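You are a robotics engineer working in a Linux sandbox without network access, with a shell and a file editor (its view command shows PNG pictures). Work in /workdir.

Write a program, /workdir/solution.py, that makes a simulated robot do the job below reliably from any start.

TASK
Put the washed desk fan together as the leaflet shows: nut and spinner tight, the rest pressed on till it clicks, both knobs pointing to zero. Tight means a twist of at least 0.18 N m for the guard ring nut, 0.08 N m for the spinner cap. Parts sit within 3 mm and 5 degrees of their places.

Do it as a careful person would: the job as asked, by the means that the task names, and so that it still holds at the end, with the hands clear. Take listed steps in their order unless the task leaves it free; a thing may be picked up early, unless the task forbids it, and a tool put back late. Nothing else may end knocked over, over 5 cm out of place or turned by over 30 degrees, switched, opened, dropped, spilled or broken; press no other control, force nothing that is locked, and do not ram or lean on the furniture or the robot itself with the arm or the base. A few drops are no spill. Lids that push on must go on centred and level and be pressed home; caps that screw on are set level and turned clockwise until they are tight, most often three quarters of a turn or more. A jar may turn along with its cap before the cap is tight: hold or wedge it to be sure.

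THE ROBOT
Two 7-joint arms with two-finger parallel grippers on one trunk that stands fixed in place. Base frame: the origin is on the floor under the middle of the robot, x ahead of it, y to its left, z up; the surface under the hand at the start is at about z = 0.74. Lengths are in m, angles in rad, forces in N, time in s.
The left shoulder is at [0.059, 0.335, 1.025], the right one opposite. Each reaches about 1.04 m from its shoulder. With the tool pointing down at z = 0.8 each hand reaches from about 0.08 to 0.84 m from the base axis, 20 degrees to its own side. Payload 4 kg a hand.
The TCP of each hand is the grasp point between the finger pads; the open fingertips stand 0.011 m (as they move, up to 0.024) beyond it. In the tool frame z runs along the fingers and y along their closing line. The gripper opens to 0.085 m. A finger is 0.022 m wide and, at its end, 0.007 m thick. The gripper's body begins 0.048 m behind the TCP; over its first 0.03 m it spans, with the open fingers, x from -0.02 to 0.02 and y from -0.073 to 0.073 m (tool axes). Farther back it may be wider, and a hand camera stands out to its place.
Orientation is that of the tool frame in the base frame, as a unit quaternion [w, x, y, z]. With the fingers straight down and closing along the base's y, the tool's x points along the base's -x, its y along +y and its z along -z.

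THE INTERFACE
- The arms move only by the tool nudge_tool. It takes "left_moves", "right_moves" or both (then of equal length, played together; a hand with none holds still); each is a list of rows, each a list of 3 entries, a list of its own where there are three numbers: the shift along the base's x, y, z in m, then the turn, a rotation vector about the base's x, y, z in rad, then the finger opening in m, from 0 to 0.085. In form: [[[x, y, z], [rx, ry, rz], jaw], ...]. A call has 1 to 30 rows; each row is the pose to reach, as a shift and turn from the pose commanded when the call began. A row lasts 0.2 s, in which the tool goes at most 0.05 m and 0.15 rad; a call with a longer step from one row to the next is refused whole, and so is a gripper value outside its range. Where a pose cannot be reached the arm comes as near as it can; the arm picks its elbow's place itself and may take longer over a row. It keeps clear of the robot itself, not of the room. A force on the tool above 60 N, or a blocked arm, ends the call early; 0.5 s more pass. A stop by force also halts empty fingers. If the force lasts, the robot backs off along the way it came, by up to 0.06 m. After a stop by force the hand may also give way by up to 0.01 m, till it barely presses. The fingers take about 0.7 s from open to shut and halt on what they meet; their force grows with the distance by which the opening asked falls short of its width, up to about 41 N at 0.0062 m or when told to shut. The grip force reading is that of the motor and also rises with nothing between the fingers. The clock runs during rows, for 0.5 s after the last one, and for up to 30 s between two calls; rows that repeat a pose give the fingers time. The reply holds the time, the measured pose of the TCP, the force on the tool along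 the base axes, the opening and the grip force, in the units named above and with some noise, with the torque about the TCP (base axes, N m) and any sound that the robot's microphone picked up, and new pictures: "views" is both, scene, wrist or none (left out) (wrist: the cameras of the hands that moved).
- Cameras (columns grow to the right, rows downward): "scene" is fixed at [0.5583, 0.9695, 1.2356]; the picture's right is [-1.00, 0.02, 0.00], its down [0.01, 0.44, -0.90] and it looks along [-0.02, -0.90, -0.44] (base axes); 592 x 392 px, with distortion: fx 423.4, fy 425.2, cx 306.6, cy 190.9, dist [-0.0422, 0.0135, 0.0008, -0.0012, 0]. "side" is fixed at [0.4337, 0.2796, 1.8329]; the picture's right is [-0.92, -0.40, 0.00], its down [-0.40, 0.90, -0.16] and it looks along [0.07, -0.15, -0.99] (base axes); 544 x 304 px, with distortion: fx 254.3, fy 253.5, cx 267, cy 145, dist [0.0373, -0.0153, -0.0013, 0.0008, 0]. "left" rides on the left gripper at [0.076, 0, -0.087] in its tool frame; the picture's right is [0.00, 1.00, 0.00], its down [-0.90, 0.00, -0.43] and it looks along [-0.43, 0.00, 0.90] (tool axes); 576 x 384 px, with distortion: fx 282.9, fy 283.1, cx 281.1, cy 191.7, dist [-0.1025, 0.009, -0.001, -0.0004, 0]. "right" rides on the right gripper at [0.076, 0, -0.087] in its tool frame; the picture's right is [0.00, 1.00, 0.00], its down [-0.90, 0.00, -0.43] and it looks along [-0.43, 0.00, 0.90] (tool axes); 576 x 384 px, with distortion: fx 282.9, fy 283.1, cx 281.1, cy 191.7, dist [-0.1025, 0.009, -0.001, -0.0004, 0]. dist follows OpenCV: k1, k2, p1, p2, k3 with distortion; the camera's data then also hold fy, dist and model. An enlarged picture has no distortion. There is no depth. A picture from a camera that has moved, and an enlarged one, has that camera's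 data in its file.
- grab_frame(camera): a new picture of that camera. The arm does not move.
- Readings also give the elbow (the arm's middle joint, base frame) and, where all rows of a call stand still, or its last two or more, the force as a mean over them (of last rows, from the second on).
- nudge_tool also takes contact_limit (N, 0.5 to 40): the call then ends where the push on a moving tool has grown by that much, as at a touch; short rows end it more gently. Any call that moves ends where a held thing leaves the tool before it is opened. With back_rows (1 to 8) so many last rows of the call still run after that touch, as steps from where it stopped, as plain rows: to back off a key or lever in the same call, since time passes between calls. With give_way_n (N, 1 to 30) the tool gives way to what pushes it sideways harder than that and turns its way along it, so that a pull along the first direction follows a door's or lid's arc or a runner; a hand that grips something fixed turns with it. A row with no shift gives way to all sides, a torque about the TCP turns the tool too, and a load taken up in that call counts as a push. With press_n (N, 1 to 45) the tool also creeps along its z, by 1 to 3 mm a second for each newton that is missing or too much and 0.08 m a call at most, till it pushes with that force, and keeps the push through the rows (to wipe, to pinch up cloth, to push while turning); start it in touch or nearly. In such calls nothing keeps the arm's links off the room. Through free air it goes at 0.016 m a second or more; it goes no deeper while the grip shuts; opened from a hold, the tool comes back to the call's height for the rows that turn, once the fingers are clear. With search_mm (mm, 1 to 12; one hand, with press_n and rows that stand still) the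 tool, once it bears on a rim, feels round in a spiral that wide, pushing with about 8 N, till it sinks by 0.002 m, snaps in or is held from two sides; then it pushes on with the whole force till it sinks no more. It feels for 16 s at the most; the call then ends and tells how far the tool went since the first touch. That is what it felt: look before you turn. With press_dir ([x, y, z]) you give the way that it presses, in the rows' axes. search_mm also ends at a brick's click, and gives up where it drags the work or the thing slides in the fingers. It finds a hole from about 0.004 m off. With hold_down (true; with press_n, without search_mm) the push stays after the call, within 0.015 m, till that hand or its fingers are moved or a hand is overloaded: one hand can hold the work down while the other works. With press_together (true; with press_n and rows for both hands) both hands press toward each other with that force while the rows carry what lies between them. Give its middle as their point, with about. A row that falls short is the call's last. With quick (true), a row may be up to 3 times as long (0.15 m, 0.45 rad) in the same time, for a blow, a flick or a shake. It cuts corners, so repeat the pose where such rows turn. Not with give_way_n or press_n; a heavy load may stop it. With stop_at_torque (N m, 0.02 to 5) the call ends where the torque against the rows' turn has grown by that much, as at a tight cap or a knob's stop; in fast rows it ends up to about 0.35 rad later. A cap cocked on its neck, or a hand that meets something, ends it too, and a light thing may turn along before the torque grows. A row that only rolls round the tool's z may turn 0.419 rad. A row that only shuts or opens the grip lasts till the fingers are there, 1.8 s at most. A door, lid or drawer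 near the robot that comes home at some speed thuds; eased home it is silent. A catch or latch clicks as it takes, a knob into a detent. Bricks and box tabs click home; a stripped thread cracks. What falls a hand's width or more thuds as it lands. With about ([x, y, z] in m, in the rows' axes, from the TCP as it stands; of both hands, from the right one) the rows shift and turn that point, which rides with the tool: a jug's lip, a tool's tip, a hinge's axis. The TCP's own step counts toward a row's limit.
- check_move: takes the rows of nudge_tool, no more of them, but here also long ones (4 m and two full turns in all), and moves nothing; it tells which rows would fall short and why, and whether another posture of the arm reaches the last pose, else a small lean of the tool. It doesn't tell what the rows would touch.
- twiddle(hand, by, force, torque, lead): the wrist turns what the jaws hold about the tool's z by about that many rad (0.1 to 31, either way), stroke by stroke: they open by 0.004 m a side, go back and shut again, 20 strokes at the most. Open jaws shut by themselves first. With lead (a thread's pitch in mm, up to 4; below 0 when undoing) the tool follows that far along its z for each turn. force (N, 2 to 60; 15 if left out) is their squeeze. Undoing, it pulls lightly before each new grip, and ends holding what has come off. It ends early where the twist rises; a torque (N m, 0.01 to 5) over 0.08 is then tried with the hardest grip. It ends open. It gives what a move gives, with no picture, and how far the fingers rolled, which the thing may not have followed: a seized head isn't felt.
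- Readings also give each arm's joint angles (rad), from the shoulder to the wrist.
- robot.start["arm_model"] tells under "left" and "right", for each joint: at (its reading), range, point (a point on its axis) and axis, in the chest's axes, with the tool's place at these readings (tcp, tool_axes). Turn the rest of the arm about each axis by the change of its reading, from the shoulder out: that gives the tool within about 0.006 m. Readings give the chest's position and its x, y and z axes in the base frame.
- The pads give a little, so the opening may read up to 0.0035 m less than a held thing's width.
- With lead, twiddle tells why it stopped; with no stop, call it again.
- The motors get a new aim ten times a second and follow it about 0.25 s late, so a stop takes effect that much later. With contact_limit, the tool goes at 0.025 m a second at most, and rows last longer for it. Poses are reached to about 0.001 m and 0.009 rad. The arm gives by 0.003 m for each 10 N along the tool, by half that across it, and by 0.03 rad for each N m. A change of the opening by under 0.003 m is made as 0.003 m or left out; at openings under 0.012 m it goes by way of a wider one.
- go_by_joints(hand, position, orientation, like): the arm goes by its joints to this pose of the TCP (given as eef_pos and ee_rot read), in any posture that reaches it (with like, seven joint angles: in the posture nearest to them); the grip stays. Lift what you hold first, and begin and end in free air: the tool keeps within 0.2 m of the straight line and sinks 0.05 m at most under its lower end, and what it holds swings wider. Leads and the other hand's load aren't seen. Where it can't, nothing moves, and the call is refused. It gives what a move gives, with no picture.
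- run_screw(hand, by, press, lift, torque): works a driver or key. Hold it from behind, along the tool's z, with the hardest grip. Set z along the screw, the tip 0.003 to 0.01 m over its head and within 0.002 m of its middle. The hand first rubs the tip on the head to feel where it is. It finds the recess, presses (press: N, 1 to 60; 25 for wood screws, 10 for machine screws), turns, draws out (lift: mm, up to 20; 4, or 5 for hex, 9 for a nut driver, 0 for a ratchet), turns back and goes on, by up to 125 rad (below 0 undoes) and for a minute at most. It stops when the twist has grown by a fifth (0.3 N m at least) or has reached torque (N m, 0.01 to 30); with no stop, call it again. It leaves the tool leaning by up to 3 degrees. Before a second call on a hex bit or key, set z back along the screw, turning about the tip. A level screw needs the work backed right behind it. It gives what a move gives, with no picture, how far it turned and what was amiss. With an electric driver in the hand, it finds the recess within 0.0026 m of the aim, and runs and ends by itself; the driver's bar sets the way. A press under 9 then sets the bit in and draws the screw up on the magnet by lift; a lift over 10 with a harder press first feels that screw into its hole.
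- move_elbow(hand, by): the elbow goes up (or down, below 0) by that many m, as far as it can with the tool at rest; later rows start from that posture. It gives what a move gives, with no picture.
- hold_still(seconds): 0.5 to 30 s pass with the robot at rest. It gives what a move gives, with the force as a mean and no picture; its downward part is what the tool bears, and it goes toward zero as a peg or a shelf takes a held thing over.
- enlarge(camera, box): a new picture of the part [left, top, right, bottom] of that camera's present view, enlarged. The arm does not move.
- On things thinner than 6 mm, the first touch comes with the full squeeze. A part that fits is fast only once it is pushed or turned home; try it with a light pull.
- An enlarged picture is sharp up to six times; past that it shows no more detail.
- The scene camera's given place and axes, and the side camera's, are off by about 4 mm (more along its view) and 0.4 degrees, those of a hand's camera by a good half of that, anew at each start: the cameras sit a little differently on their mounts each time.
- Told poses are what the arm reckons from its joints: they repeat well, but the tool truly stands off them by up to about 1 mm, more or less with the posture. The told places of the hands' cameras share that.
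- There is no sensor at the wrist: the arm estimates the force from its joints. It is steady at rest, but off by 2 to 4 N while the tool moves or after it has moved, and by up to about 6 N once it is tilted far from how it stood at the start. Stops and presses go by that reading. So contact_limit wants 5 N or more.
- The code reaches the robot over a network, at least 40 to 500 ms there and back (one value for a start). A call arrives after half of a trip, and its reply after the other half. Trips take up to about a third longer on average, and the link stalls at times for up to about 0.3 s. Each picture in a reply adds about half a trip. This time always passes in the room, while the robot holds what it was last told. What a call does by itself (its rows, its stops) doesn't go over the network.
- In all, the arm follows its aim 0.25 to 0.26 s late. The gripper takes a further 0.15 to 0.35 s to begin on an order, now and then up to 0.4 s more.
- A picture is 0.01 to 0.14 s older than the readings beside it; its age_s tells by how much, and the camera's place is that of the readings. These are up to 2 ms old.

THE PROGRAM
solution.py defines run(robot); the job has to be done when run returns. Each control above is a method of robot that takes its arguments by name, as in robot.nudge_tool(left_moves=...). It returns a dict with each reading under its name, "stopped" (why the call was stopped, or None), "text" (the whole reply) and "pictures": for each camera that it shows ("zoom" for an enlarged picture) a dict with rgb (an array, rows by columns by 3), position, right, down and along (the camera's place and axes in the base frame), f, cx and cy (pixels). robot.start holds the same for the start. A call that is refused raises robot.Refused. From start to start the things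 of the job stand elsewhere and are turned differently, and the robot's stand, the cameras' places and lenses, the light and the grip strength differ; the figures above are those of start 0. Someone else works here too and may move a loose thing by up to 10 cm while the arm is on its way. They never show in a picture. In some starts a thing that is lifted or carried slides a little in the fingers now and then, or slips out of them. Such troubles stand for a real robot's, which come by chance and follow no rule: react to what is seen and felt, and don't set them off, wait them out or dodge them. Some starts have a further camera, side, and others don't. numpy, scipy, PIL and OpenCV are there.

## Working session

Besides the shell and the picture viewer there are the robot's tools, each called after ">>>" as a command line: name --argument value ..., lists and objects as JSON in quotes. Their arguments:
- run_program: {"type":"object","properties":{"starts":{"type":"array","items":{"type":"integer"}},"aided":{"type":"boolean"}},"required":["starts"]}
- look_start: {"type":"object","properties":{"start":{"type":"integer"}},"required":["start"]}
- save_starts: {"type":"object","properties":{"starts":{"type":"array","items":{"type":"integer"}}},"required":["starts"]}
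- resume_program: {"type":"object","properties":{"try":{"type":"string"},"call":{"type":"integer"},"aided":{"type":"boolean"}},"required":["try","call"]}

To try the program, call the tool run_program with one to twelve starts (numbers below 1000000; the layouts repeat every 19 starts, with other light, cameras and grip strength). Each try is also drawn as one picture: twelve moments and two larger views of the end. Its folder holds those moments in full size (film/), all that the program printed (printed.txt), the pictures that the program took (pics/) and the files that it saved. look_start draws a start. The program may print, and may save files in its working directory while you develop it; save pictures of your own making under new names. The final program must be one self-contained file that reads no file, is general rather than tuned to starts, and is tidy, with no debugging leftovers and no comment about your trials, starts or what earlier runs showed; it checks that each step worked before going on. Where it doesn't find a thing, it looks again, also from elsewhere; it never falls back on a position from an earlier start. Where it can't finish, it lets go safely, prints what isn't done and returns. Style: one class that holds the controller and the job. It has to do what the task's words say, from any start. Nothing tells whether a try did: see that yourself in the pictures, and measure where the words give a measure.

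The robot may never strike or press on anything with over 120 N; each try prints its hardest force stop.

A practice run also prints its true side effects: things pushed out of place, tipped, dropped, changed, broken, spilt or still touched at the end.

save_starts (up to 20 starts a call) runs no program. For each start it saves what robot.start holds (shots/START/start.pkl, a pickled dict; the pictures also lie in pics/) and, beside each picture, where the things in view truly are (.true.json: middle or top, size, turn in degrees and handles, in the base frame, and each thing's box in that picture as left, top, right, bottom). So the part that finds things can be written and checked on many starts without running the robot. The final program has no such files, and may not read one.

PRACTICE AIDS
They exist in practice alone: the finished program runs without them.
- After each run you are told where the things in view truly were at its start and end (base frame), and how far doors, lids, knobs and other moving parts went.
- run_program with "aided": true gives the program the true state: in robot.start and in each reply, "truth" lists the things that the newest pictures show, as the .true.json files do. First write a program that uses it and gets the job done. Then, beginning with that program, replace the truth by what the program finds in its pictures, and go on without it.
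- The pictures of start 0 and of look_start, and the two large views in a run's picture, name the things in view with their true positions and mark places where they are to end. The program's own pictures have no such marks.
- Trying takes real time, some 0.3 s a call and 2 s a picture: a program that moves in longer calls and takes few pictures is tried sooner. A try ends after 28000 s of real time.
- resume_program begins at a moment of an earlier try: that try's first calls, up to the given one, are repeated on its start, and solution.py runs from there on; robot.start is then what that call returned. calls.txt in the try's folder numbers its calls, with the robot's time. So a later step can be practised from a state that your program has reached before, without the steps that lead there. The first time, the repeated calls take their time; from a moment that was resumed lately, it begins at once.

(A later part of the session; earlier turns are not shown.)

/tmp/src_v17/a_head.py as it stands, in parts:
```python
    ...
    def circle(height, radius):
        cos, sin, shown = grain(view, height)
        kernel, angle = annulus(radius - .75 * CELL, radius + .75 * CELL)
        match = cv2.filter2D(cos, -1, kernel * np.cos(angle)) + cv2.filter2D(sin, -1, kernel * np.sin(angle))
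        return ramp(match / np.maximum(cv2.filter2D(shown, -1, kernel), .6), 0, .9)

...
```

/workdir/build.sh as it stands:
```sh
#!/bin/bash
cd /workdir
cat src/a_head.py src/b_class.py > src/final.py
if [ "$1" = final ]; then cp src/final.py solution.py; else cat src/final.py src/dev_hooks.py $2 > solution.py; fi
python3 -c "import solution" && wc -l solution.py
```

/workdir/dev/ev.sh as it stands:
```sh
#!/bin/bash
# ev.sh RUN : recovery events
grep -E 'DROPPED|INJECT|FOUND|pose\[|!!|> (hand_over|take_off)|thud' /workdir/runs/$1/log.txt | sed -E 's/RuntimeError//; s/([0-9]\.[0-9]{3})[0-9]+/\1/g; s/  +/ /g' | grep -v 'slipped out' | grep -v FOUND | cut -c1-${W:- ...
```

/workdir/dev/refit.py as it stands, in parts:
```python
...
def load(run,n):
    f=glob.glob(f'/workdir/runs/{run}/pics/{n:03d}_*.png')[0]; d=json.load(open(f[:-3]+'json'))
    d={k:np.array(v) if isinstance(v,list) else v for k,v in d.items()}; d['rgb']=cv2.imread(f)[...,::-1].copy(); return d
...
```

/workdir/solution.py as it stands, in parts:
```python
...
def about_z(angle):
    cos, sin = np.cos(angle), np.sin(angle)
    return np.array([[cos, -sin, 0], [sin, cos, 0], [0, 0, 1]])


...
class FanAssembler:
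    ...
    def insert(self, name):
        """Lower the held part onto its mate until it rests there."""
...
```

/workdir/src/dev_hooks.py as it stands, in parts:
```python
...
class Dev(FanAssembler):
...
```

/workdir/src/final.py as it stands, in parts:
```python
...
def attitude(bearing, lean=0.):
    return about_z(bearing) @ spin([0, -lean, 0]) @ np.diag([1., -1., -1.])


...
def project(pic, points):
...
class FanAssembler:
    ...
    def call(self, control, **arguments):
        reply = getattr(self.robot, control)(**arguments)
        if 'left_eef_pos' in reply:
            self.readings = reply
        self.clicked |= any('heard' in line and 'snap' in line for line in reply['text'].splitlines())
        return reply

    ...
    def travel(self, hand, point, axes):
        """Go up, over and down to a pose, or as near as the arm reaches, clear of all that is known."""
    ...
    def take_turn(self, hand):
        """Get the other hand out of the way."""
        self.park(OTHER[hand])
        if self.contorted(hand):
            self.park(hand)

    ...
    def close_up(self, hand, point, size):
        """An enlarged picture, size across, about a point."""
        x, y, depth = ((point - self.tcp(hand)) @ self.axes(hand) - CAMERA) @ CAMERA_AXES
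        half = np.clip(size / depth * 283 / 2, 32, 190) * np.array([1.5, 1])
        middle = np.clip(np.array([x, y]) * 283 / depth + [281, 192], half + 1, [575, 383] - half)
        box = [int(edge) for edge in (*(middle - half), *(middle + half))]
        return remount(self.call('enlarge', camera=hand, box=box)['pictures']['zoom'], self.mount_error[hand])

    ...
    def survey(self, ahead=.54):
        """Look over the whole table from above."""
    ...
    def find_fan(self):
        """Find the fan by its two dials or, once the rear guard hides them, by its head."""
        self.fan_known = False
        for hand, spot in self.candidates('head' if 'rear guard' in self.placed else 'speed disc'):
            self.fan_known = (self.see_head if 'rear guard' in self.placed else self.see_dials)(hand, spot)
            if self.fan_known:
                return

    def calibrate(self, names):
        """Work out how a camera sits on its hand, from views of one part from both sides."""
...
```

```bash
cd /workdir && cp dev/final_v2.py solution.py; grep -hE "TRUE hold|> fit " runs/035_start95/log.txt runs/035_start94/log.txt | cut -c1-120; dev/ev.sh 035_start91; n=$(grep -n 'slipped out' runs/035_start91/log.txt | head -1 | cut -d: -f1); sed -n "$((n-8)),$((n+62))p" runs/035_start91/log.txt | cut -c1-190
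```

```text
 171.2 #103 > fit speed knob
 196.1 #120   TRUE hold [ 1.3  1.2 10.5] tilt 0 yaw -175.0 mine -174.7
 207.4 #128   TRUE hold [ 1.4 -0.8 10.6] tilt 0 yaw 89.0 mine 89.5
 256.8 #158 > fit timer knob
 283.3 #175   TRUE hold [ 0.1  1.8 11.9] tilt 0 yaw -126.0 mine -125.6
 294.1 #182   TRUE hold [ 2.  -1.4  5.3] tilt 1 yaw 93.0 mine 89.2
 370.9 #224 > fit rear guard
 392.0 #239   TRUE hold [ 2.9 77.2 11.7] tilt 0 yaw -180.0 mine -90.0
 401.7 #245   TRUE hold [ 3.4 76.8 12.2] tilt 0 yaw 152.0 mine -118.6
 413.0 #254 > fit ring nut
 442.5 #275 > fit ring nut
 463.6 #290   TRUE hold [ 1.4 -0.2 10.4] tilt 0 yaw -142.0 mine -90.0
 472.7 #296   TRUE hold [ 1.  -0.3  9.8] tilt 0 yaw -162.0 mine -118.7
 175.8 #104 > fit speed knob
 200.8 #121   TRUE hold [ 0.4 -0.3 11.2] tilt 0 yaw -65.0 mine -65.8
 206.2 #126   TRUE hold [ 0.6 -0.1 11. ] tilt 0 yaw -103.0 mine -105.2
 258.6 #154 > fit timer knob
 286.8 #171   TRUE hold [ 1.4  0.5 10.7] tilt 0 yaw 170.0 mine 170.2
 303.9 #180   TRUE hold [ 1.5 -0.8  9. ] tilt 1 yaw -103.0 mine -104.1
 348.9 #206 > fit rear guard
 369.4 #221   TRUE hold [-2.3 78.  11.8] tilt 0 yaw 148.0 mine -90.1
 379.5 #227   TRUE hold [-2.3 77.6 12.2] tilt 1 yaw 119.0 mine -118.8
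 391.1 #236 > fit ring nut
 415.2 #253   TRUE hold [ 0.4  0.6 11.3] tilt 0 yaw -98.0 mine -90.0
 424.4 #259   TRUE hold [ 0.3 -0.1 11.3] tilt 0 yaw -127.0 mine -118.8
 212.7 #122 *** heard: thud
 260.3 #143 pose[25] guess [0.684 0.132 0.753] -> [0.682 0.132 0.770] tilt 172 share 0.47 TRUE [0.642, 0.076, 0.778] 0
 278.6 #151 pose[26] guess [0.642 0.074 0.78 ] -> [0.642 0.075 0.779] tilt 0 share 0.57 TRUE [0.642, 0.076, 0.778] 0
 307.5 #162 pose[27] guess [0.602 0.02 0.92 ] -> [0.616 0.036 0.903] tilt 118 share 0.32 TRUE [0.642, 0.076, 0.778] 0
 316.1 #164 !! fetch ('the left hand was stopped: stopped in row 7 (left hand): the force on the tool passed its limit at 60 N (the readings are from 
 353.3 #181 pose[29] guess [0.684 0.132 0.753] -> [0.681 0.130 0.771] tilt 161 share 0.52 TRUE [0.642, 0.076, 0.778] 0
 371.3 #189 pose[30] guess [0.642 0.078 0.78 ] -> [0.642 0.074 0.779] tilt 0 share 0.60 TRUE [0.642, 0.076, 0.778] 0
 401.1 #200 pose[31] guess [ 0.596 -0.032 0.9 ] -> [ 0.600 -0.022 0.899] tilt 100 share 0.42 TRUE [0.642, 0.076, 0.778] 0
 416.5 #204 !! fetch ('the left hand was stopped: stopped in row 8 (left hand): the force on the tool passed its limit at 61 N (the readings are from 
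 453.4 #221 pose[33] guess [0.684 0.132 0.753] -> [0.681 0.13 0.771] tilt 163 share 0.51 TRUE [0.642, 0.076, 0.778] 0
 472.8 #230 pose[34] guess [0.644 0.066 0.753] -> [0.662 0.081 0.768] tilt 100 share 0.37 TRUE [0.642, 0.076, 0.778] 0
 490.6 #238 pose[35] guess [0.642 0.084 0.805] -> [0.642 0.074 0.779 ] tilt 1 share 0.62 TRUE [0.642, 0.076, 0.778] 0
 547.4 #263 pose[37] guess [0.67 0.138 0.805] -> [0.682 0.131 0.790] tilt 113 share 0.39 TRUE [0.642, 0.076, 0.778] 0
 576.1 #274 pose[38] guess [0.574 0.024 0.92 ] -> [0.592 0.033 0.930] tilt 61 share 0.32 TRUE [0.642, 0.076, 0.778] 0
 606.5 #285 pose[39] guess [0.668 0.16 0.805] -> [0.675 0.154 0.819] tilt 71 share 0.41 TRUE [0.642, 0.076, 0.778] 0
 667.7 #312 pose[41] guess [0.626 0.086 0.805] -> [0.642 0.075 0.779] tilt 0 share 0.51 TRUE [0.642, 0.076, 0.778] 0
 702.2 #326 pose[42] guess [0.66 0.066 0.753] -> [0.648 0.070 0.768] tilt 87 share 0.30 TRUE [0.642, 0.076, 0.778] 0
 730.6 #336 pose[43] guess [ 0.55 -0.208 0.805] -> [ 0.563 -0.188 0.786] tilt 78 share 0.33 TRUE [0.642, 0.076, 0.778] 0
 730.6 #336 !! recover ('the speed knob is nowhere to be seen')
 786.1 #358 pose[45] guess [0.684 0.132 0.753] -> [0.681 0.13 0.771] tilt 162 share 0.52 TRUE [0.642, 0.076, 0.778] 0
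 822.4 #372 pose[46] guess [0.644 0.066 0.753] -> [0.642 0.074 0.778] tilt 54 share 0.40 TRUE [0.642, 0.076, 0.778] 0
 853.1 #383 pose[47] guess [ 0.596 -0.032 0.9 ] -> [ 0.605 -0.027 0.888] tilt 79 share 0.58 TRUE [0.642, 0.076, 0.778] 0
 879.1 #392 !! fetch ('the fingers did not close on the speed knob')
 931.2 #414 pose[49] guess [0.684 0.132 0.753] -> [0.681 0.130 0.771] tilt 163 share 0.52 TRUE [0.642, 0.076, 0.778] 0
 964.4 #426 pose[50] guess [0.642 0.078 0.78 ] -> [0.642 0.074 0.779] tilt 1 share 0.57 TRUE [0.642, 0.076, 0.778] 0
 997.2 #438 pose[51] guess [ 0.596 -0.034 0.9 ] -> [ 0.605 -0.028 0.889] tilt 79 share 0.55 TRUE [0.642, 0.076, 0.778] 0
1016.8 #443 !! fetch ('the left hand was stopped: stopped in row 8 (left hand): the force on the tool passed its limit at 62 N (the readings are from 
1070.3 #465 pose[53] guess [0.684 0.132 0.753] -> [0.681 0.129 0.771] tilt 164 share 0.52 TRUE [0.642, 0.076, 0.778] 0
1107.1 #479 pose[54] guess [0.644 0.066 0.753] -> [0.647 0.071 0.763] tilt 80 share 0.39 TRUE [0.642, 0.076, 0.778] 0
1127.3 #487 pose[55] guess [0.64 0.084 0.805] -> [0.642 0.074 0.779] tilt 1 share 0.60 TRUE [0.642, 0.076, 0.778] 0
1149.5 #493 !! fetch ('the left hand was stopped: stopped in row 8 (left hand): the force on the tool passed its limit at 62 N (the readings are from 
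1203.2 #515 pose[57] guess [0.684 0.132 0.753] -> [0.681 0.13 0.771] tilt 162 share 0.53 TRUE [0.642, 0.076, 0.778] 0
1238.4 #528 pose[58] guess [0.644 0.076 0.78 ] -> [0.642 0.074 0.779 ] tilt 0 share 0.57 TRUE [0.642, 0.076, 0.778] 0
1267.3 #538 pose[59] guess [ 0.594 -0.034 0.9 ] -> [ 0.605 -0.028 0.889] tilt 79 share 0.56 TRUE [0.642, 0.076, 0.778] 0
1289.9 #544 !! fetch ('the left hand was stopped: stopped in row 8 (left hand): the force on the tool passed its limit at 63 N (the readings are from 
1332.3 #563 pose[61] guess [0.684 0.132 0.753] -> [0.681 0.129 0.771 ] tilt 165 share 0.52 TRUE [0.642, 0.076, 0.778] 0
1364.2 #575 pose[62] guess [0.644 0.076 0.78 ] -> [0.642 0.074 0.779] tilt 0 share 0.60 TRUE [0.642, 0.076, 0.778] 0
1397.4 #587 pose[63] guess [ 0.596 -0.034 0.9 ] -> [ 0.605 -0.028 0.888] tilt 79 share 0.52 TRUE [0.642, 0.076, 0.778] 0
1472.2 #617 pose[65] guess [0.67 0.138 0.805] -> [0.673 0.148 0.825 ] tilt 105 share 0.38 TRUE [0.642, 0.076, 0.778] 0
1501.5 #627 pose[66] guess [0.668 0.16 0.805] -> [0.673 0.152 0.823] tilt 71 share 0.43 TRUE [0.642, 0.076, 0.778] 0
1519.5 #634 pose[67] guess [0.574 0.024 0.92 ] -> [0.592 0.033 0.931] tilt 61 share 0.32 TRUE [0.642, 0.076, 0.778] 0
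1595.5 #665 pose[69] guess [0.656 0.066 0.753] -> [0.642 0.070 0.769] tilt 57 share 0.38 TRUE [0.642, 0.076, 0.778] 0
1626.0 #676 pose[70] guess [0.63 0.086 0.805] -> [0.642 0.075 0.778] tilt 0 share 0.61 TRUE [0.642, 0.076, 0.778] 0
1657.7 #687 pose[71] guess [ 0.548 -0.208 0.805] -> [ 0.558 -0.188 0.785] tilt 72 share 0.29 TRUE [0.642, 0.076, 0.778] 0
1657.7 #687 !! recover ('the speed knob is nowhere to be seen')
1724.8 #712 pose[73] guess [0.684 0.132 0.753] -> [0.681 0.129 0.770] tilt 168 share 0.50 TRUE [0.642, 0.076, 0.778] 0
1757.7 #724 pose[74] guess [0.642 0.078 0.78 ] -> [0.642 0.075 0.778] tilt 0 share 0.58 TRUE [0.642, 0.076, 0.778] 0
1788.8 #735 pose[75] guess [ 0.596 -0.032 0.9 ] -> [ 0.609 -0.013 0.882] tilt 100 share 0.43 TRUE [0.642, 0.076, 0.778] 0
1856.3 #761 pose[77] guess [0.67 0.138 0.805] -> [0.682 0.131 0.790] tilt 112 share 0.41 TRUE [0.642, 0.076, 0.778] 0
1877.7 #771 pose[78] guess [0.646 0.062 0.753] -> [0.647 0.071 0.763] tilt 81 share 0.36 TRUE [0.642, 0.076, 0.778] 0
1906.1 #781 pose[79] guess [0.668 0.16 0.805] -> [0.676 0.143 0.803] tilt 116 share 0.40 TRUE [0.642, 0.076, 0.778] 0
1978.9 #811 pose[81] guess [0.628 0.086 0.805] -> [0.642 0.074 0.778] tilt 0 share 0.59 TRUE [0.642, 0.076, 0.778] 0
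2007.2 #821 pose[82] guess [ 0.548 -0.208 0.805] -> [ 0.562 -0.188 0.787 ] tilt 79 share 0.34 TRUE [0.642, 0.076, 0.778] 0
2035.9 #831 pose[83] guess [0.592 0.11 0.88 ] -> [0.595 0.092 0.871] tilt 67 share 0.35 TRUE [0.642, 0.076, 0.778] 0
2035.9 #831 !! recover ('the speed knob is nowhere to be seen')
 207.3 #119 > check_hold
 207.3 #120     fit[23] check_hold speed knob [0.5587 0.4596 0.8101] d [ 0.1 -0.7 -0.8] share 0.99
 207.3 #120   hold [0.0006 0.     0.0144] lean -0.005
 207.3 #120   TRUE hold [ 1.2 -1.5 14.8] tilt 0 yaw -102.0 mine -102.3
 207.3 #120 > sight_place speed knob
 209.5 #121       . left [0.559  0.4597 0.9689] F [0.2, 0.1, -0.9] Tz 0.06 gap 0.0279 q [ 0.1  1.4 -0.   1.2 -1.8]   
 212.7 #122   *** heard: thud
 212.7 #122       . left [0.6318 0.0986 0.9674] F [0.3, 1.1, 0.9] Tz 0.04 gap 0.0 q [-0.3  0.9  0.2  1.5 -1.1]   STOP stopped in row 14 (left hand): the held thing left the tool; the command
 212.7 #122 !! sight_place RuntimeError('the speed knob slipped out of the fingers')
 212.7 #122 > recover
 213.9 #123       . left [0.6318 0.0988 0.9675] F [0.4, 1.2, 0.6] Tz 0.06 gap 0.0121 q [-0.3  0.9  0.2  1.5 -1.1]   
 215.8 #124       . left [0.6316 0.0981 1.0675] F [0.2, 0.6, 0.1] Tz 0.07 gap 0.0121 q [-0.3  0.5  0.2  1.8 -1. ]   
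 215.8 #124 > search speed knob
 217.6 #125       . left [0.6259 0.1012 1.0996] F [1.3, -0.8, -0.6] Tz -0.03 gap 0.0847 q [-0.3  0.4  0.2  1.9 -1. ]   
 220.4 #126       . left [0.6259 0.1418 1.1002] F [0.3, -0.1, 0.3] Tz 0.06 gap 0.0847 q [-0.1  0.4  0.2  2.  -2.1]   
 226.2 #128       . left [0.6566 0.089  1.1003] F [0.6, 1.5, 0.0] Tz -0.15 gap 0.0847 q [-0.4  0.4  0.3  1.8 -0.1]   
 231.9 #130       . left [0.5975 0.0721 1.1   ] F [1.2, 0.3, 0.2] Tz 0.04 gap 0.0847 q [-0.7  0.4  0.4  2.   1.9]   
 231.9 #131     stray[24]
 239.9 #132       . left [0.42   0.4512 1.1002] F [0.5, -0.3, -0.7] Tz -0.03 gap 0.0847 q [-0.3  1.7  0.   1.2 -0. ]   
 240.7 #133       . left [0.4203 0.4508 1.1001] F [0.5, -0.4, -0.6] Tz -0.03 gap 0.0847 q [-0.3  1.7  0.   1.2 -0. ]   
 241.9 #134       . left [0.4198 0.4491 1.0796] F [0.4, 1.0, 1.5] Tz 0.04 gap 0.0847 q [-0.3  1.7  0.   1.2 -0. ]   
 247.0 #135       . left [0.631  0.1184 1.0789] F [0.2, -0.1, 0.1] Tz 0.1 gap 0.0847 q [-0.7  0.4  0.5  2.   1.9]   
 247.9 #136       . left [0.631  0.1189 1.0793] F [0.3, -0.2, -0.2] Tz 0.11 gap 0.0847 q [-0.7  0.4  0.5  1.9  1.9]   
 249.9 #137       . left [0.6591 0.1097 0.8979] F [-0.3, 0.2, -1.1] Tz 0.09 gap 0.0847 q [-0.7  0.8  0.5  1.5  1.8]   
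 254.4 #139       . left [0.7164 0.1214 0.8984] F [-0.2, 0.0, -0.5] Tz -0.09 gap 0.0847 q [-0.2  0.8  0.2  1.3 -0.1]   
 255.8 #140       . left [0.7156 0.1224 0.8468] F [0.3, -0.1, -1.1] Tz 0.0 gap 0.0847 q [-0.3  0.8  0.3  1.2 -0.1]   
 260.3 #142       . left [0.6774 0.1639 0.8476] F [1.3, -0.9, 1.0] Tz 0.01 gap 0.0847 q [ 0.2  0.9 -0.1  1.3 -2. ]   
 260.3 #143     pose[25] guess [0.684  0.132  0.7536] -> [0.6823 0.1322 0.7704] tilt 172 share 0.47 TRUE [0.642, 0.076, 0.778] 0
 266.5 #144       . left [0.6769 0.1649 0.8741] F [0.6, -0.8, 0.3] Tz -0.08 gap 0.0847 q [ 0.2  0.8 -0.1  1.4 -2. ]   
 267.9 #145       . left [0.6381 0.107  0.8749] F [0.8, 1.6, -0.9] Tz -0.11 gap 0.0847 q [ 0.2  1.  -0.1  1.3 -2. ]   
 269.9 #147       . left [0.638  0.1068 0.9636] F [0.0, 0.6, 0.5] Tz -0.02 gap 0.0847 q [ 0.2  0.8 -0.1  1.5 -2. ]   
 274.1 #148       . left [0.6729 0.0605 0.9636] F [-1.0, 1.4, -0.2] Tz 0.0 gap 0.0847 q [-0.2  0.7  0.2  1.4 -0.1]   
 278.6 #150       . left [0.6148 0.0544 0.9645] F [1.3, 0.4, 0.3] Tz -0.1 gap 0.0847 q [-0.7  0.8  0.4  1.6  1.9]   
 278.6 #151     pose[26] guess [0.642 0.074 0.78 ] -> [0.6427 0.075  0.7792] tilt 0 share 0.57 TRUE [0.642, 0.076, 0.778] 0
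 284.7 #152       . left [0.6047 0.0582 1.0802] F [1.6, -0.5, 1.3] Tz 0.0 gap 0.0847 q [-0.6  0.4  0.4  1.9  1.9]   
 289.7 #153       . left [0.4201 0.4506 1.0796] F [1.0, -0.7, 0.3] Tz -0.02 gap 0.0847 q [-0.2  1.7 -0.   1.2  0. ]   
 290.8 #154       . left [0.4202 0.4505 1.0795] F [0.9, -0.8, 0.4] Tz -0.02 gap 0.0847 q [-0.2  1.7  0.   1.2  0. ]   
 296.0 #155       . left [0.573  0.0027 1.0791] F [0.1, 0.9, 0.1] Tz 0.04 gap 0.0847 q [-0.7  0.4  0.5  1.9  1.9]   
 297.1 #156       . left [0.5729 0.003  1.0797] F [0.3, 1.0, 0.0] Tz 0.02 gap 0.0847 q [-0.7  0.4  0.5  1.9  1.9]   
 298.5 #157       . left [0.5724 0.0032 1.0143] F [0.7, -0.6, 0.0] Tz -0.01 gap 0.0847 q [-0.7  0.7  0.5  1.7  1.9]   
 303.0 #159       . left [0.6319 0.0039 1.0131] F [-1.4, 0.3, 0.3] Tz -0.08 gap 0.0847 q [-0.3  0.7  0.3  1.5 -0.1]   
 307.5 #161       . left [0.6017 0.0527 1.0146] F [1.4, -1.9, -0.2] Tz 0.05 gap 0.0847 q [ 0.1  0.7 -0.   1.7 -2. ]   
 307.5 #162     pose[27] guess [0.602 0.02  0.92 ] -> [0.6167 0.0362 0.9039] tilt 118 share 0.32 TRUE [0.642, 0.076, 0.778] 0
 307.5 #162   FOUND speed knob [0.6427 0.075  0.7792] tilt 0 r 0.034 TRUE [0.642, 0.076, 0.778] 0
 307.5 #162 > fetch speed knob
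 307.5 #162 > plan_grasp
 307.5 #162   plan lean 0.00 twist 1.46 top [0.     0.     0.0111]
 314.2 #163       . left [0.642  0.0758 1.0143] F [0.3, 0.6, 0.6] Tz 0.09 gap 0.04 q [ 0.   0.6  0.   1.7 -1.5]   
 316.1 #164       . left [0.6454 0.0745 0.8925] F [-1.1, 1.8, 5.4] Tz 0.0 gap 0.04 q [-0.   0.9  0.   1.3 -1.5]   STOP stopped in row 7 (left hand): the force on the tool passed its limit at
 316.1 #164 !! fetch RuntimeError('the left hand was stopped: stopped in row 7 (left hand): the force on the tool passed its limit at 60 N (the readings are from after the stop); the command
 316.1 #164 > recover
 318.2 #165       . left [0.6452 0.0746 0.8922] F [0.3, 0.7, 0.9] Tz 0.03 gap 0.0519 q [-0.   0.9  0.   1.3 -1.5]   
 320.3 #166       . left [0.6454 0.0749 0.9912] F [1.1, 0.8, -0.2] Tz -0.05 gap 0.0519 q [-0.   0.7  0.   1.6 -1.5]   
 320.3 #166 > search speed knob
 322.0 #167       . left [0.6214 0.0858 1.1002] F [0.6, -0.5, -0.4] Tz 0.01 gap 0.0851 q [-0.   0.4  0.   1.9 -1.5]   
 324.2 #168       . left [0.6262 0.1413 1.0994] F [-0.1, -0.9, 0.1] Tz -0.13 gap 0.0851 q [ 0.1  0.4 -0.   2.  -2. ]   
 330.1 #170       . left [0.6565 0.09   1.1   ] F [-0.6, 1.7, -0.1] Tz -0.06 gap 0.0851 q [-0.2  0.4  0.1  1.8 -0. ]   
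 335.9 #172       . left [0.5971 0.0717 1.1005] F [1.3, 0.2, -0.1] Tz -0.02 gap 0.0851 q [-0.5  0.4  0.3  2.   2. ]   
 335.9 #173     stray[28]
 340.6 #174       . left [0.62   0.1227 1.1002] F [1.5, -0.8, -1.1] Tz -0.03 gap 0.0851 q [-0.5  0.4  0.3  2.   2. ]   
 342.8 #175       . left [0.6586 0.1094 0.8973] F [0.5, -0.6, 0.0] Tz 0.01 gap 0.0851 q [-0.5  0.8  0.3  1.5  1.9]   
 347.3 #177       . left [0.7165 0.1218 0.8975] F [0.6, 0.8, 1.0] Tz -0.04 gap 0.0851 q [-0.   0.8  0.   1.3 -0. ]   
 348.8 #178       . left [0.7158 0.1222 0.8477] F [-0.3, 1.6, 0.5] Tz 0.15 gap 0.0851 q [-0.   0.8  0.   1.2 -0. ]   
 353.3 #180       . left [0.6769 0.1642 0.8475] F [0.9, 0.4, -0.6] Tz 0.01 gap 0.0851 q [ 0.4  0.9 -0.3  1.3 -1.9]   
 353.3 #181     pose[29] guess [0.684  0.132  0.7536] -> [0.681  0.1301 0.7713] tilt 161 share 0.52 TRUE [0.642, 0.076, 0.778] 0
 359.2 #182       . left [0.6766 0.1646 0.8747] F [0.6, -0.4, 0.1] Tz 0.09 gap 0.0851 q [ 0.5  0.9 -0.3  1.4 -1.9]   
 360.7 #183       . left [0.6383 0.1109 0.8737] F [0.8, 1.3, -0.7] Tz 0.02 gap 0.0851 q [ 0.4  1.  -0.3  1.3 -1.9]   
 362.6 #185       . left [0.6384 0.1114 0.9639] F [1.5, 0.0, 0.0] Tz -0.11 gap 0.0851 q [ 0.4  0.8 -0.2  1.6 -1.9]   
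 366.8 #186       . left [0.6729 0.0646 0.9639] F [0.7, 1.1, -0.1] Tz -0.12 gap 0.0851 q [-0.   0.8  0.   1.4 -0. ]   
 371.3 #188       . left [0.6148 0.0575 0.9643] F [0.8, 0.2, -0.3] Tz 0.02 gap 0.0851 q [-0.5  0.8  0.3  1.6  1.9]   
 371.3 #189     pose[30] guess [0.642 0.078 0.78 ] -> [0.6428 0.0748 0.7792] tilt 0 share 0.60 TRUE [0.642, 0.076, 0.778] 0
```

View /workdir/runs/035_start91/film.png

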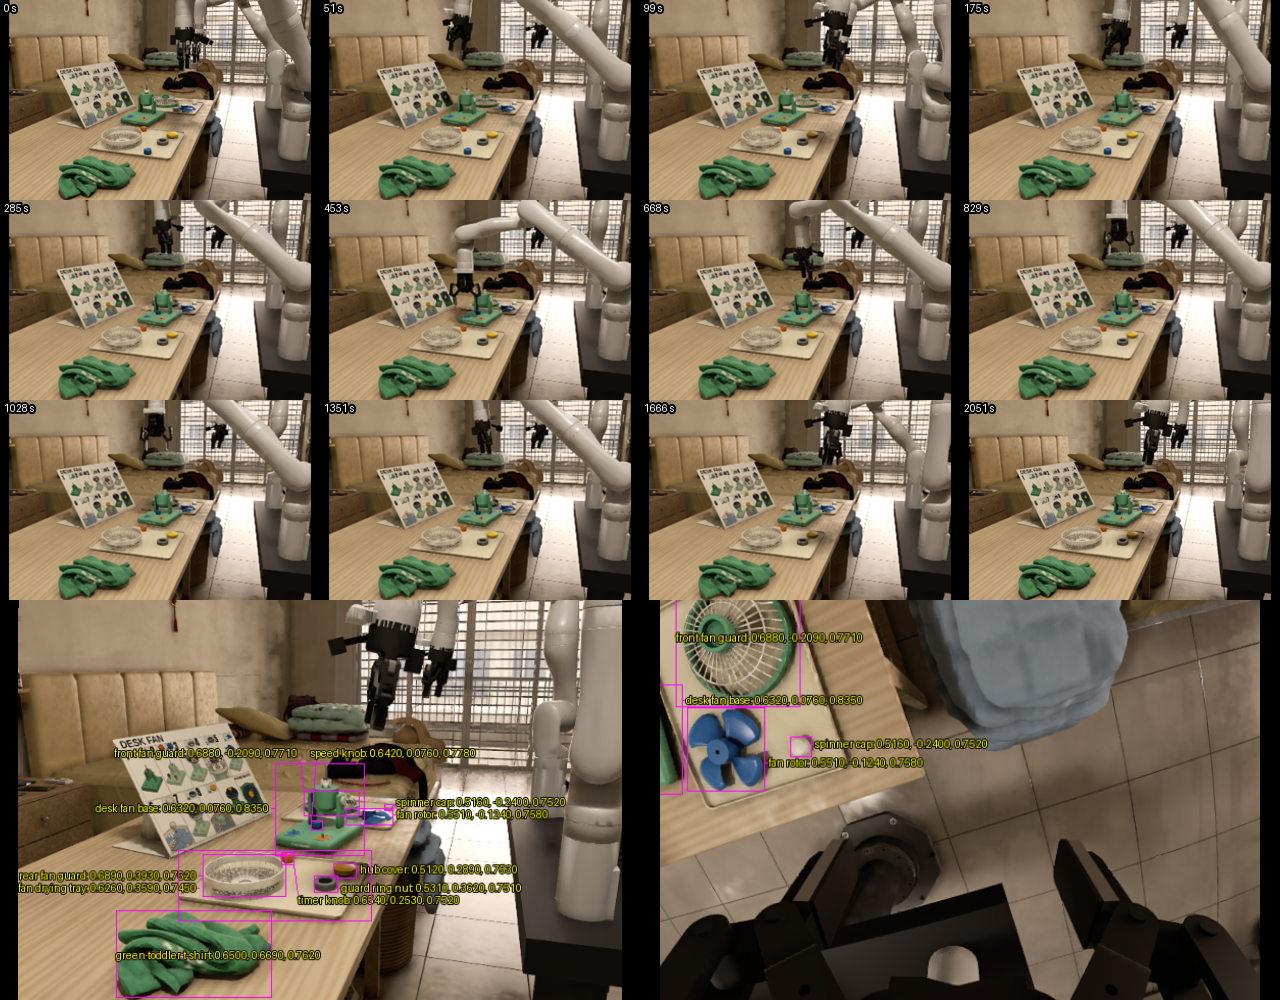

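```bash
cd /workdir && cat > dev/x_motor.py <<'EOF'

def _run(s):
    s.survey(); s.find_fan()
    s.calibrate(('ring nut', 'rear guard')); s.find_fan()
    print('axis', s.axis, s.yaw)
    out = []
    hand = 'left'; s.take_turn(hand)
    mid = np.r_[s.axis, .81]
    for ang in (0., -.5):
        bearing = s.yaw + np.pi / 2 + ang
        axes = attitude(bearing, 1.0)
        spot = np.r_[s.axis - .16 * np.array([np.cos(bearing), np.sin(bearing)]), .80]
        s.travel(hand, spot, axes)
        out.append(s.close_up(hand, mid, .16))
    r = s.call('grab_frame', camera='scene')['pictures']['scene']
    u, v = project(r, mid)
    out.append(s.call('enlarge', camera='scene', box=[int(u - 54), int(v - 36), int(u + 54), int(v + 36)])['pictures']['zoom'])
    _pk.dump((s.axis, s.yaw, out), open('motor.pkl', 'wb'))
Dev.run = _run
EOF
./build.sh x dev/x_motor.py; cat dev/xb.sh; cat dev/ed.py; sed -n 1,60p dev/plans.py
```

```text
1570 solution.py
#!/bin/bash
cd /workdir; echo "$1" > /tmp/p.py; cat dev/inject.py dev/x_drops.py /tmp/p.py > /tmp/xx.py; ./build.sh x /tmp/xx.py
import re
class F:
    def __init__(f,p): f.p=p; f.s=open(p).read()
    def rep(f,a,b,cnt=1):
        assert f.s.count(a)==cnt,(a,f.s.count(a)); f.s=f.s.replace(a,b); f.save()
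    def span(f,name):
        m=re.search(r'    def %s\(self.*?(?=\n    def |\n    # |\n\ndef )'%name,f.s,re.S) or re.search(r'^def %s\(.*?(?=\n\n\S|\Z)'%name,f.s,re.S|re.M)
        assert m,name; return m
    def method(f,name,new):
        m=f.span(name); f.s=f.s[:m.start()]+new.strip('\n')+'\n'+f.s[m.end():]; f.save()
    def drop(f,name):
        m=f.span(name); f.s=f.s[:m.start()]+f.s[m.end():].lstrip('\n'); f.save()
    def save(f): open(f.p,'w').write(f.s)
A,B,H=F('/workdir/src/a_head.py'),F('/workdir/src/b_class.py'),F('/workdir/src/dev_hooks.py')
import sys; sys.path.insert(0,'/workdir/dev'); sys.argv=['',0]
from mc import *
for L in range(18):
    T=things(L); s=S(R()); s.yaw=np.radians(T['desk fan base']['yaw']); s.fan_known=True
    s.axis=np.array(T['desk fan base']['centre'][:2])+about_z(s.yaw)[:2,:2]@[0,.03]
    s.trays=[(np.array(T['fan drying tray'+k]['centre'][:2]),np.radians(T['fan drying tray'+k]['yaw']+90)) for k in 'LR']
    P={n:np.array(T[N.get(n,n)]['centre'][:2]) for n in PARTS}
    for n in PARTS: s.expect(n,P[n])
    try: s.shift_base()
    except Stop: pass
    out=[]
    for name,part in PARTS.items():
        top=np.r_[P[name],s.floor(P[name])+part.height]; hand=nearer_hand(top); p=np.radians(T[N.get(name,name)]['yaw']+90)
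        h=s.plan_grasp(SimpleNamespace(name=name,hand=hand,pointer=p),part,top,(*LEANS,-.15),lambda hold:min(s.placing(name,hold)[0],12))
        pts=top-h.level@h.top+hand_points(part.width+.012,part.width)@h.level.T; d=top[2]-pts[:,2].min()
        posts=s.obstacles(name); tr=apart(pts[pts[:,2]<TRAY_RIM,None],posts[posts[:,3]==TRAY_RIM]).min(initial=1)
        if abs(d-part.depth)>3e-4 or abs(lean_of(h.level))>.01 or tr<.009: out.append('%s d%.1f l%.2f rim%.0f'%(name,d*1e3,lean_of(h.level),min(tr*1e3,99)))
        s.placed.append(name); s.sightings[name][:]=0; s.done.append(name)
    print(L,'; '.join(out))
```

>>> run_program --starts '[94]' --aided true

```text
start 94: the program ran to its end; ended at 116 s after 67 calls; force stops 0; side effects: none; picture: runs/036_start94/film.png
truly, at the start (base frame, m): desk fan base middle [0.701, 0.132, 0.835], turned -105.0 degrees; rear fan guard middle [0.685, 0.383, 0.762], turned 150.0 degrees; fan rotor middle [0.57, -0.118, 0.758], turned -172.0 degrees; speed knob middle [0.532, 0.455, 0.752], turned -65.0 degrees; timer knob middle [0.542, 0.218, 0.748], turned 170.0 degrees; guard ring nut middle [0.536, 0.395, 0.751], turned -98.0 degrees; spinner cap middle [0.49, -0.254, 0.752], turned 88.0 degrees; front fan guard middle [0.691, -0.225, 0.771], turned -102.0 degrees; hub cover middle [0.507, 0.31, 0.753], turned -90.0 degrees; fan drying tray middle [0.638, -0.181, 0.745], turned -102.0 degrees
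truly, at the end (base frame, m): desk fan base middle [0.701, 0.132, 0.835], turned -105.0 degrees; rear fan guard middle [0.685, 0.383, 0.762], turned 150.0 degrees; fan rotor middle [0.57, -0.118, 0.758], turned -172.0 degrees; speed knob middle [0.532, 0.455, 0.752], turned -65.0 degrees; timer knob middle [0.542, 0.218, 0.748], turned 170.0 degrees; guard ring nut middle [0.536, 0.395, 0.751], turned -98.0 degrees; spinner cap middle [0.49, -0.254, 0.752], turned 88.0 degrees; front fan guard middle [0.691, -0.225, 0.771], turned -102.0 degrees; hub cover middle [0.507, 0.31, 0.753], turned -90.0 degrees; fan drying tray middle [0.622, 0.38, 0.745], turned -90.0 degrees; desk fan leaflet middle [0.968, 0.094, 0.873], turned -94.0 degrees; fan drying tray middle [0.638, -0.181, 0.745], turned -102.0 degrees; green toddler t-shirt middle [0.65, 0.669, 0.762], its own corners (two of the hem, then the upper outer ends) [[0.695, 0.613, 0.756], [0.664, 0.616, 0.741], [0.679, 0.673, 0.741], [0.546, 0.616, 0.741]], the middle of its top edge [0.634, 0.704, 0.744], 23% lying open
axis [0.7299 0.1242] -1.8250061321788105
```

```bash
cd /workdir && cp dev/final_v2.py solution.py && cat > /tmp/m.py <<'EOF'
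import sys,pickle; sys.path.insert(0,'/workdir')
from solution import *
axis,yaw,pics=pickle.load(open('runs/036_start94/motor.pkl','rb'))
ims=[]
for p in pics:
    im=np.ascontiguousarray(p['rgb'][...,::-1]); k=800/im.shape[1]; im=cv2.resize(im,None,fx=k,fy=k)
    def P(x,y,z): return tuple(int(v) for v in k*project(p,np.r_[axis+about_z(yaw)[:2,:2]@[x,y],z]))
    for z in (.77,.79,.81,.83,.85,.87):
        pts=[P(.03*np.cos(a),.03*np.sin(a),z) for a in np.linspace(-np.pi,0,19)]
        for q in pts: cv2.circle(im,q,1,(0,0,255),-1)
        cv2.putText(im,'%.2f'%z,pts[9],0,.4,(0,255,255))
    for x in np.arange(-.07,.071,.01):
        for y in (-.02,-.01,0): cv2.circle(im,P(x,y,.77),1,(255,0,0),-1)
    ims.append(im[:530])
cv2.imwrite('/tmp/motor.png',np.vstack([np.hstack(ims[:2]),np.hstack([ims[2],ims[2]*0])]))
EOF
python3 /tmp/m.py; cat dev/inject.py dev/x_drops.py
```

```text
# ---- drop injection (practice only) ----
def _nudge(s, hand, steps, **options):
    plan = getattr(s, 'drop', None)
    if plan and s.holding(hand) and s.hold.name == plan[0]:
        top = s.tcp(hand) + s.axes(hand) @ s.hold.top; goal = s.place(plan[0])
        allsteps = [(np.zeros(3), np.zeros(3))] + list(steps)
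        def at(u):
            k = min(int(u), len(steps) - 1); f = u - k
            return tuple(allsteps[k][j] * (1 - f) + allsteps[k + 1][j] * f for j in (0, 1))
        for u in np.arange(0, len(steps) + .01, .05):
            sh, tu = at(u); p = s.tcp(hand) + sh + spin(tu) @ s.axes(hand) @ s.hold.top
            if apart(p, goal) <= plan[1] + .002 and (plan[1] > 0 or p[2] < plan[3]):
                s.drop = None; wide = s.gap(hand) + .008; k = int(u)
                if plan[2]: k = max(0, k - 2); seq = [(x, 0.) for x in steps[:k]] + [(x, wide) for x in (list(steps[k:]) + [steps[-1]] * 5)[:5]]
                else: seq = [(x, 0.) for x in steps[:k]] + [((sh, tu), 0.)] + [((sh, tu), wide)] * 4
                s.call('nudge_tool', **{hand + '_moves': [[list(map(float, x[0])), list(map(float, x[1])), float(j)] for x, j in seq[:30]]})
                _log(s, 'DROPPED', plan, 'at', p)
                name, s.hold = s.hold.name, s.hold
                s.hold.gap = 1.
                return FanAssembler.nudge(s, hand, [(.02 * UP, np.zeros(3))])
    return FanAssembler.nudge(s, hand, steps, **options)
Dev.nudge = _nudge
def _plan(s, rng, name):
    d = [0., 0., rng.uniform(0, .02), rng.uniform(0, .07), rng.uniform(0, .07), rng.uniform(.05, .2), rng.uniform(.05, .2)][rng.integers(7)]
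    return (name, d, bool(rng.integers(2)) and d > .05, rng.uniform(PARTS[name].entry + .013, s.approach(name) + .001))
def _rng(robot): return np.random.default_rng(int(abs(robot.start['pictures']['scene']['position'][0]) * 1e4) + int(robot.start['pictures']['scene']['rgb'].sum() % 1000))
def run(robot):
    s = _CUR[0] = Dev(robot); rng = _rng(robot); seen = set(); t0 = _time.process_time(); fit0, screw0, pick0 = s.fit, s.screw, s.pick
    def screw(name):
        if name in SCREW: screw0(name)
    def pick(name):
        pick0(name)
        if name in PINS and rng.random() < P_TURN:
            e = rng.choice([-1, 1]) * rng.uniform(.07, .2); _log(s, 'INJECT pointer', e); s.hold.pointer += e; s.hold.pointers = [s.hold.pointer] * 4
    def fit(name):
        s.drop = None
        if name not in seen:
            seen.add(name); u = rng.random()
            if u < P_DROP.get(name, P_DROP['*']): s.drop = _plan(s, rng, name)
            elif rng.random() < P_FLIP.get(name, 0):
                hand, top, _ = s.locate(name); _log(s, 'INJECT flip', name)
                flipped = PARTS[name].flipped; PARTS[name].flipped = {}
                try: s.fetch(name, top - PARTS[name].height / 2 * UP, -UP)
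                finally: PARTS[name].flipped = flipped
                raise RuntimeError('flipped ' + name)
        return fit0(name)
    s.fit, s.screw, s.pick = fit, screw, pick
    try: s.run()
    except BaseException: _LOG.append(_tb.format_exc()); print(_tb.format_exc()[-500:])
    finally:
        _log(s, 'cpu %.0f' % (_time.process_time() - t0)); open('log.txt', 'w').write('\n'.join(_LOG) + '\n'); _pk.dump(_REC, open('rec.pkl', 'wb'))
```

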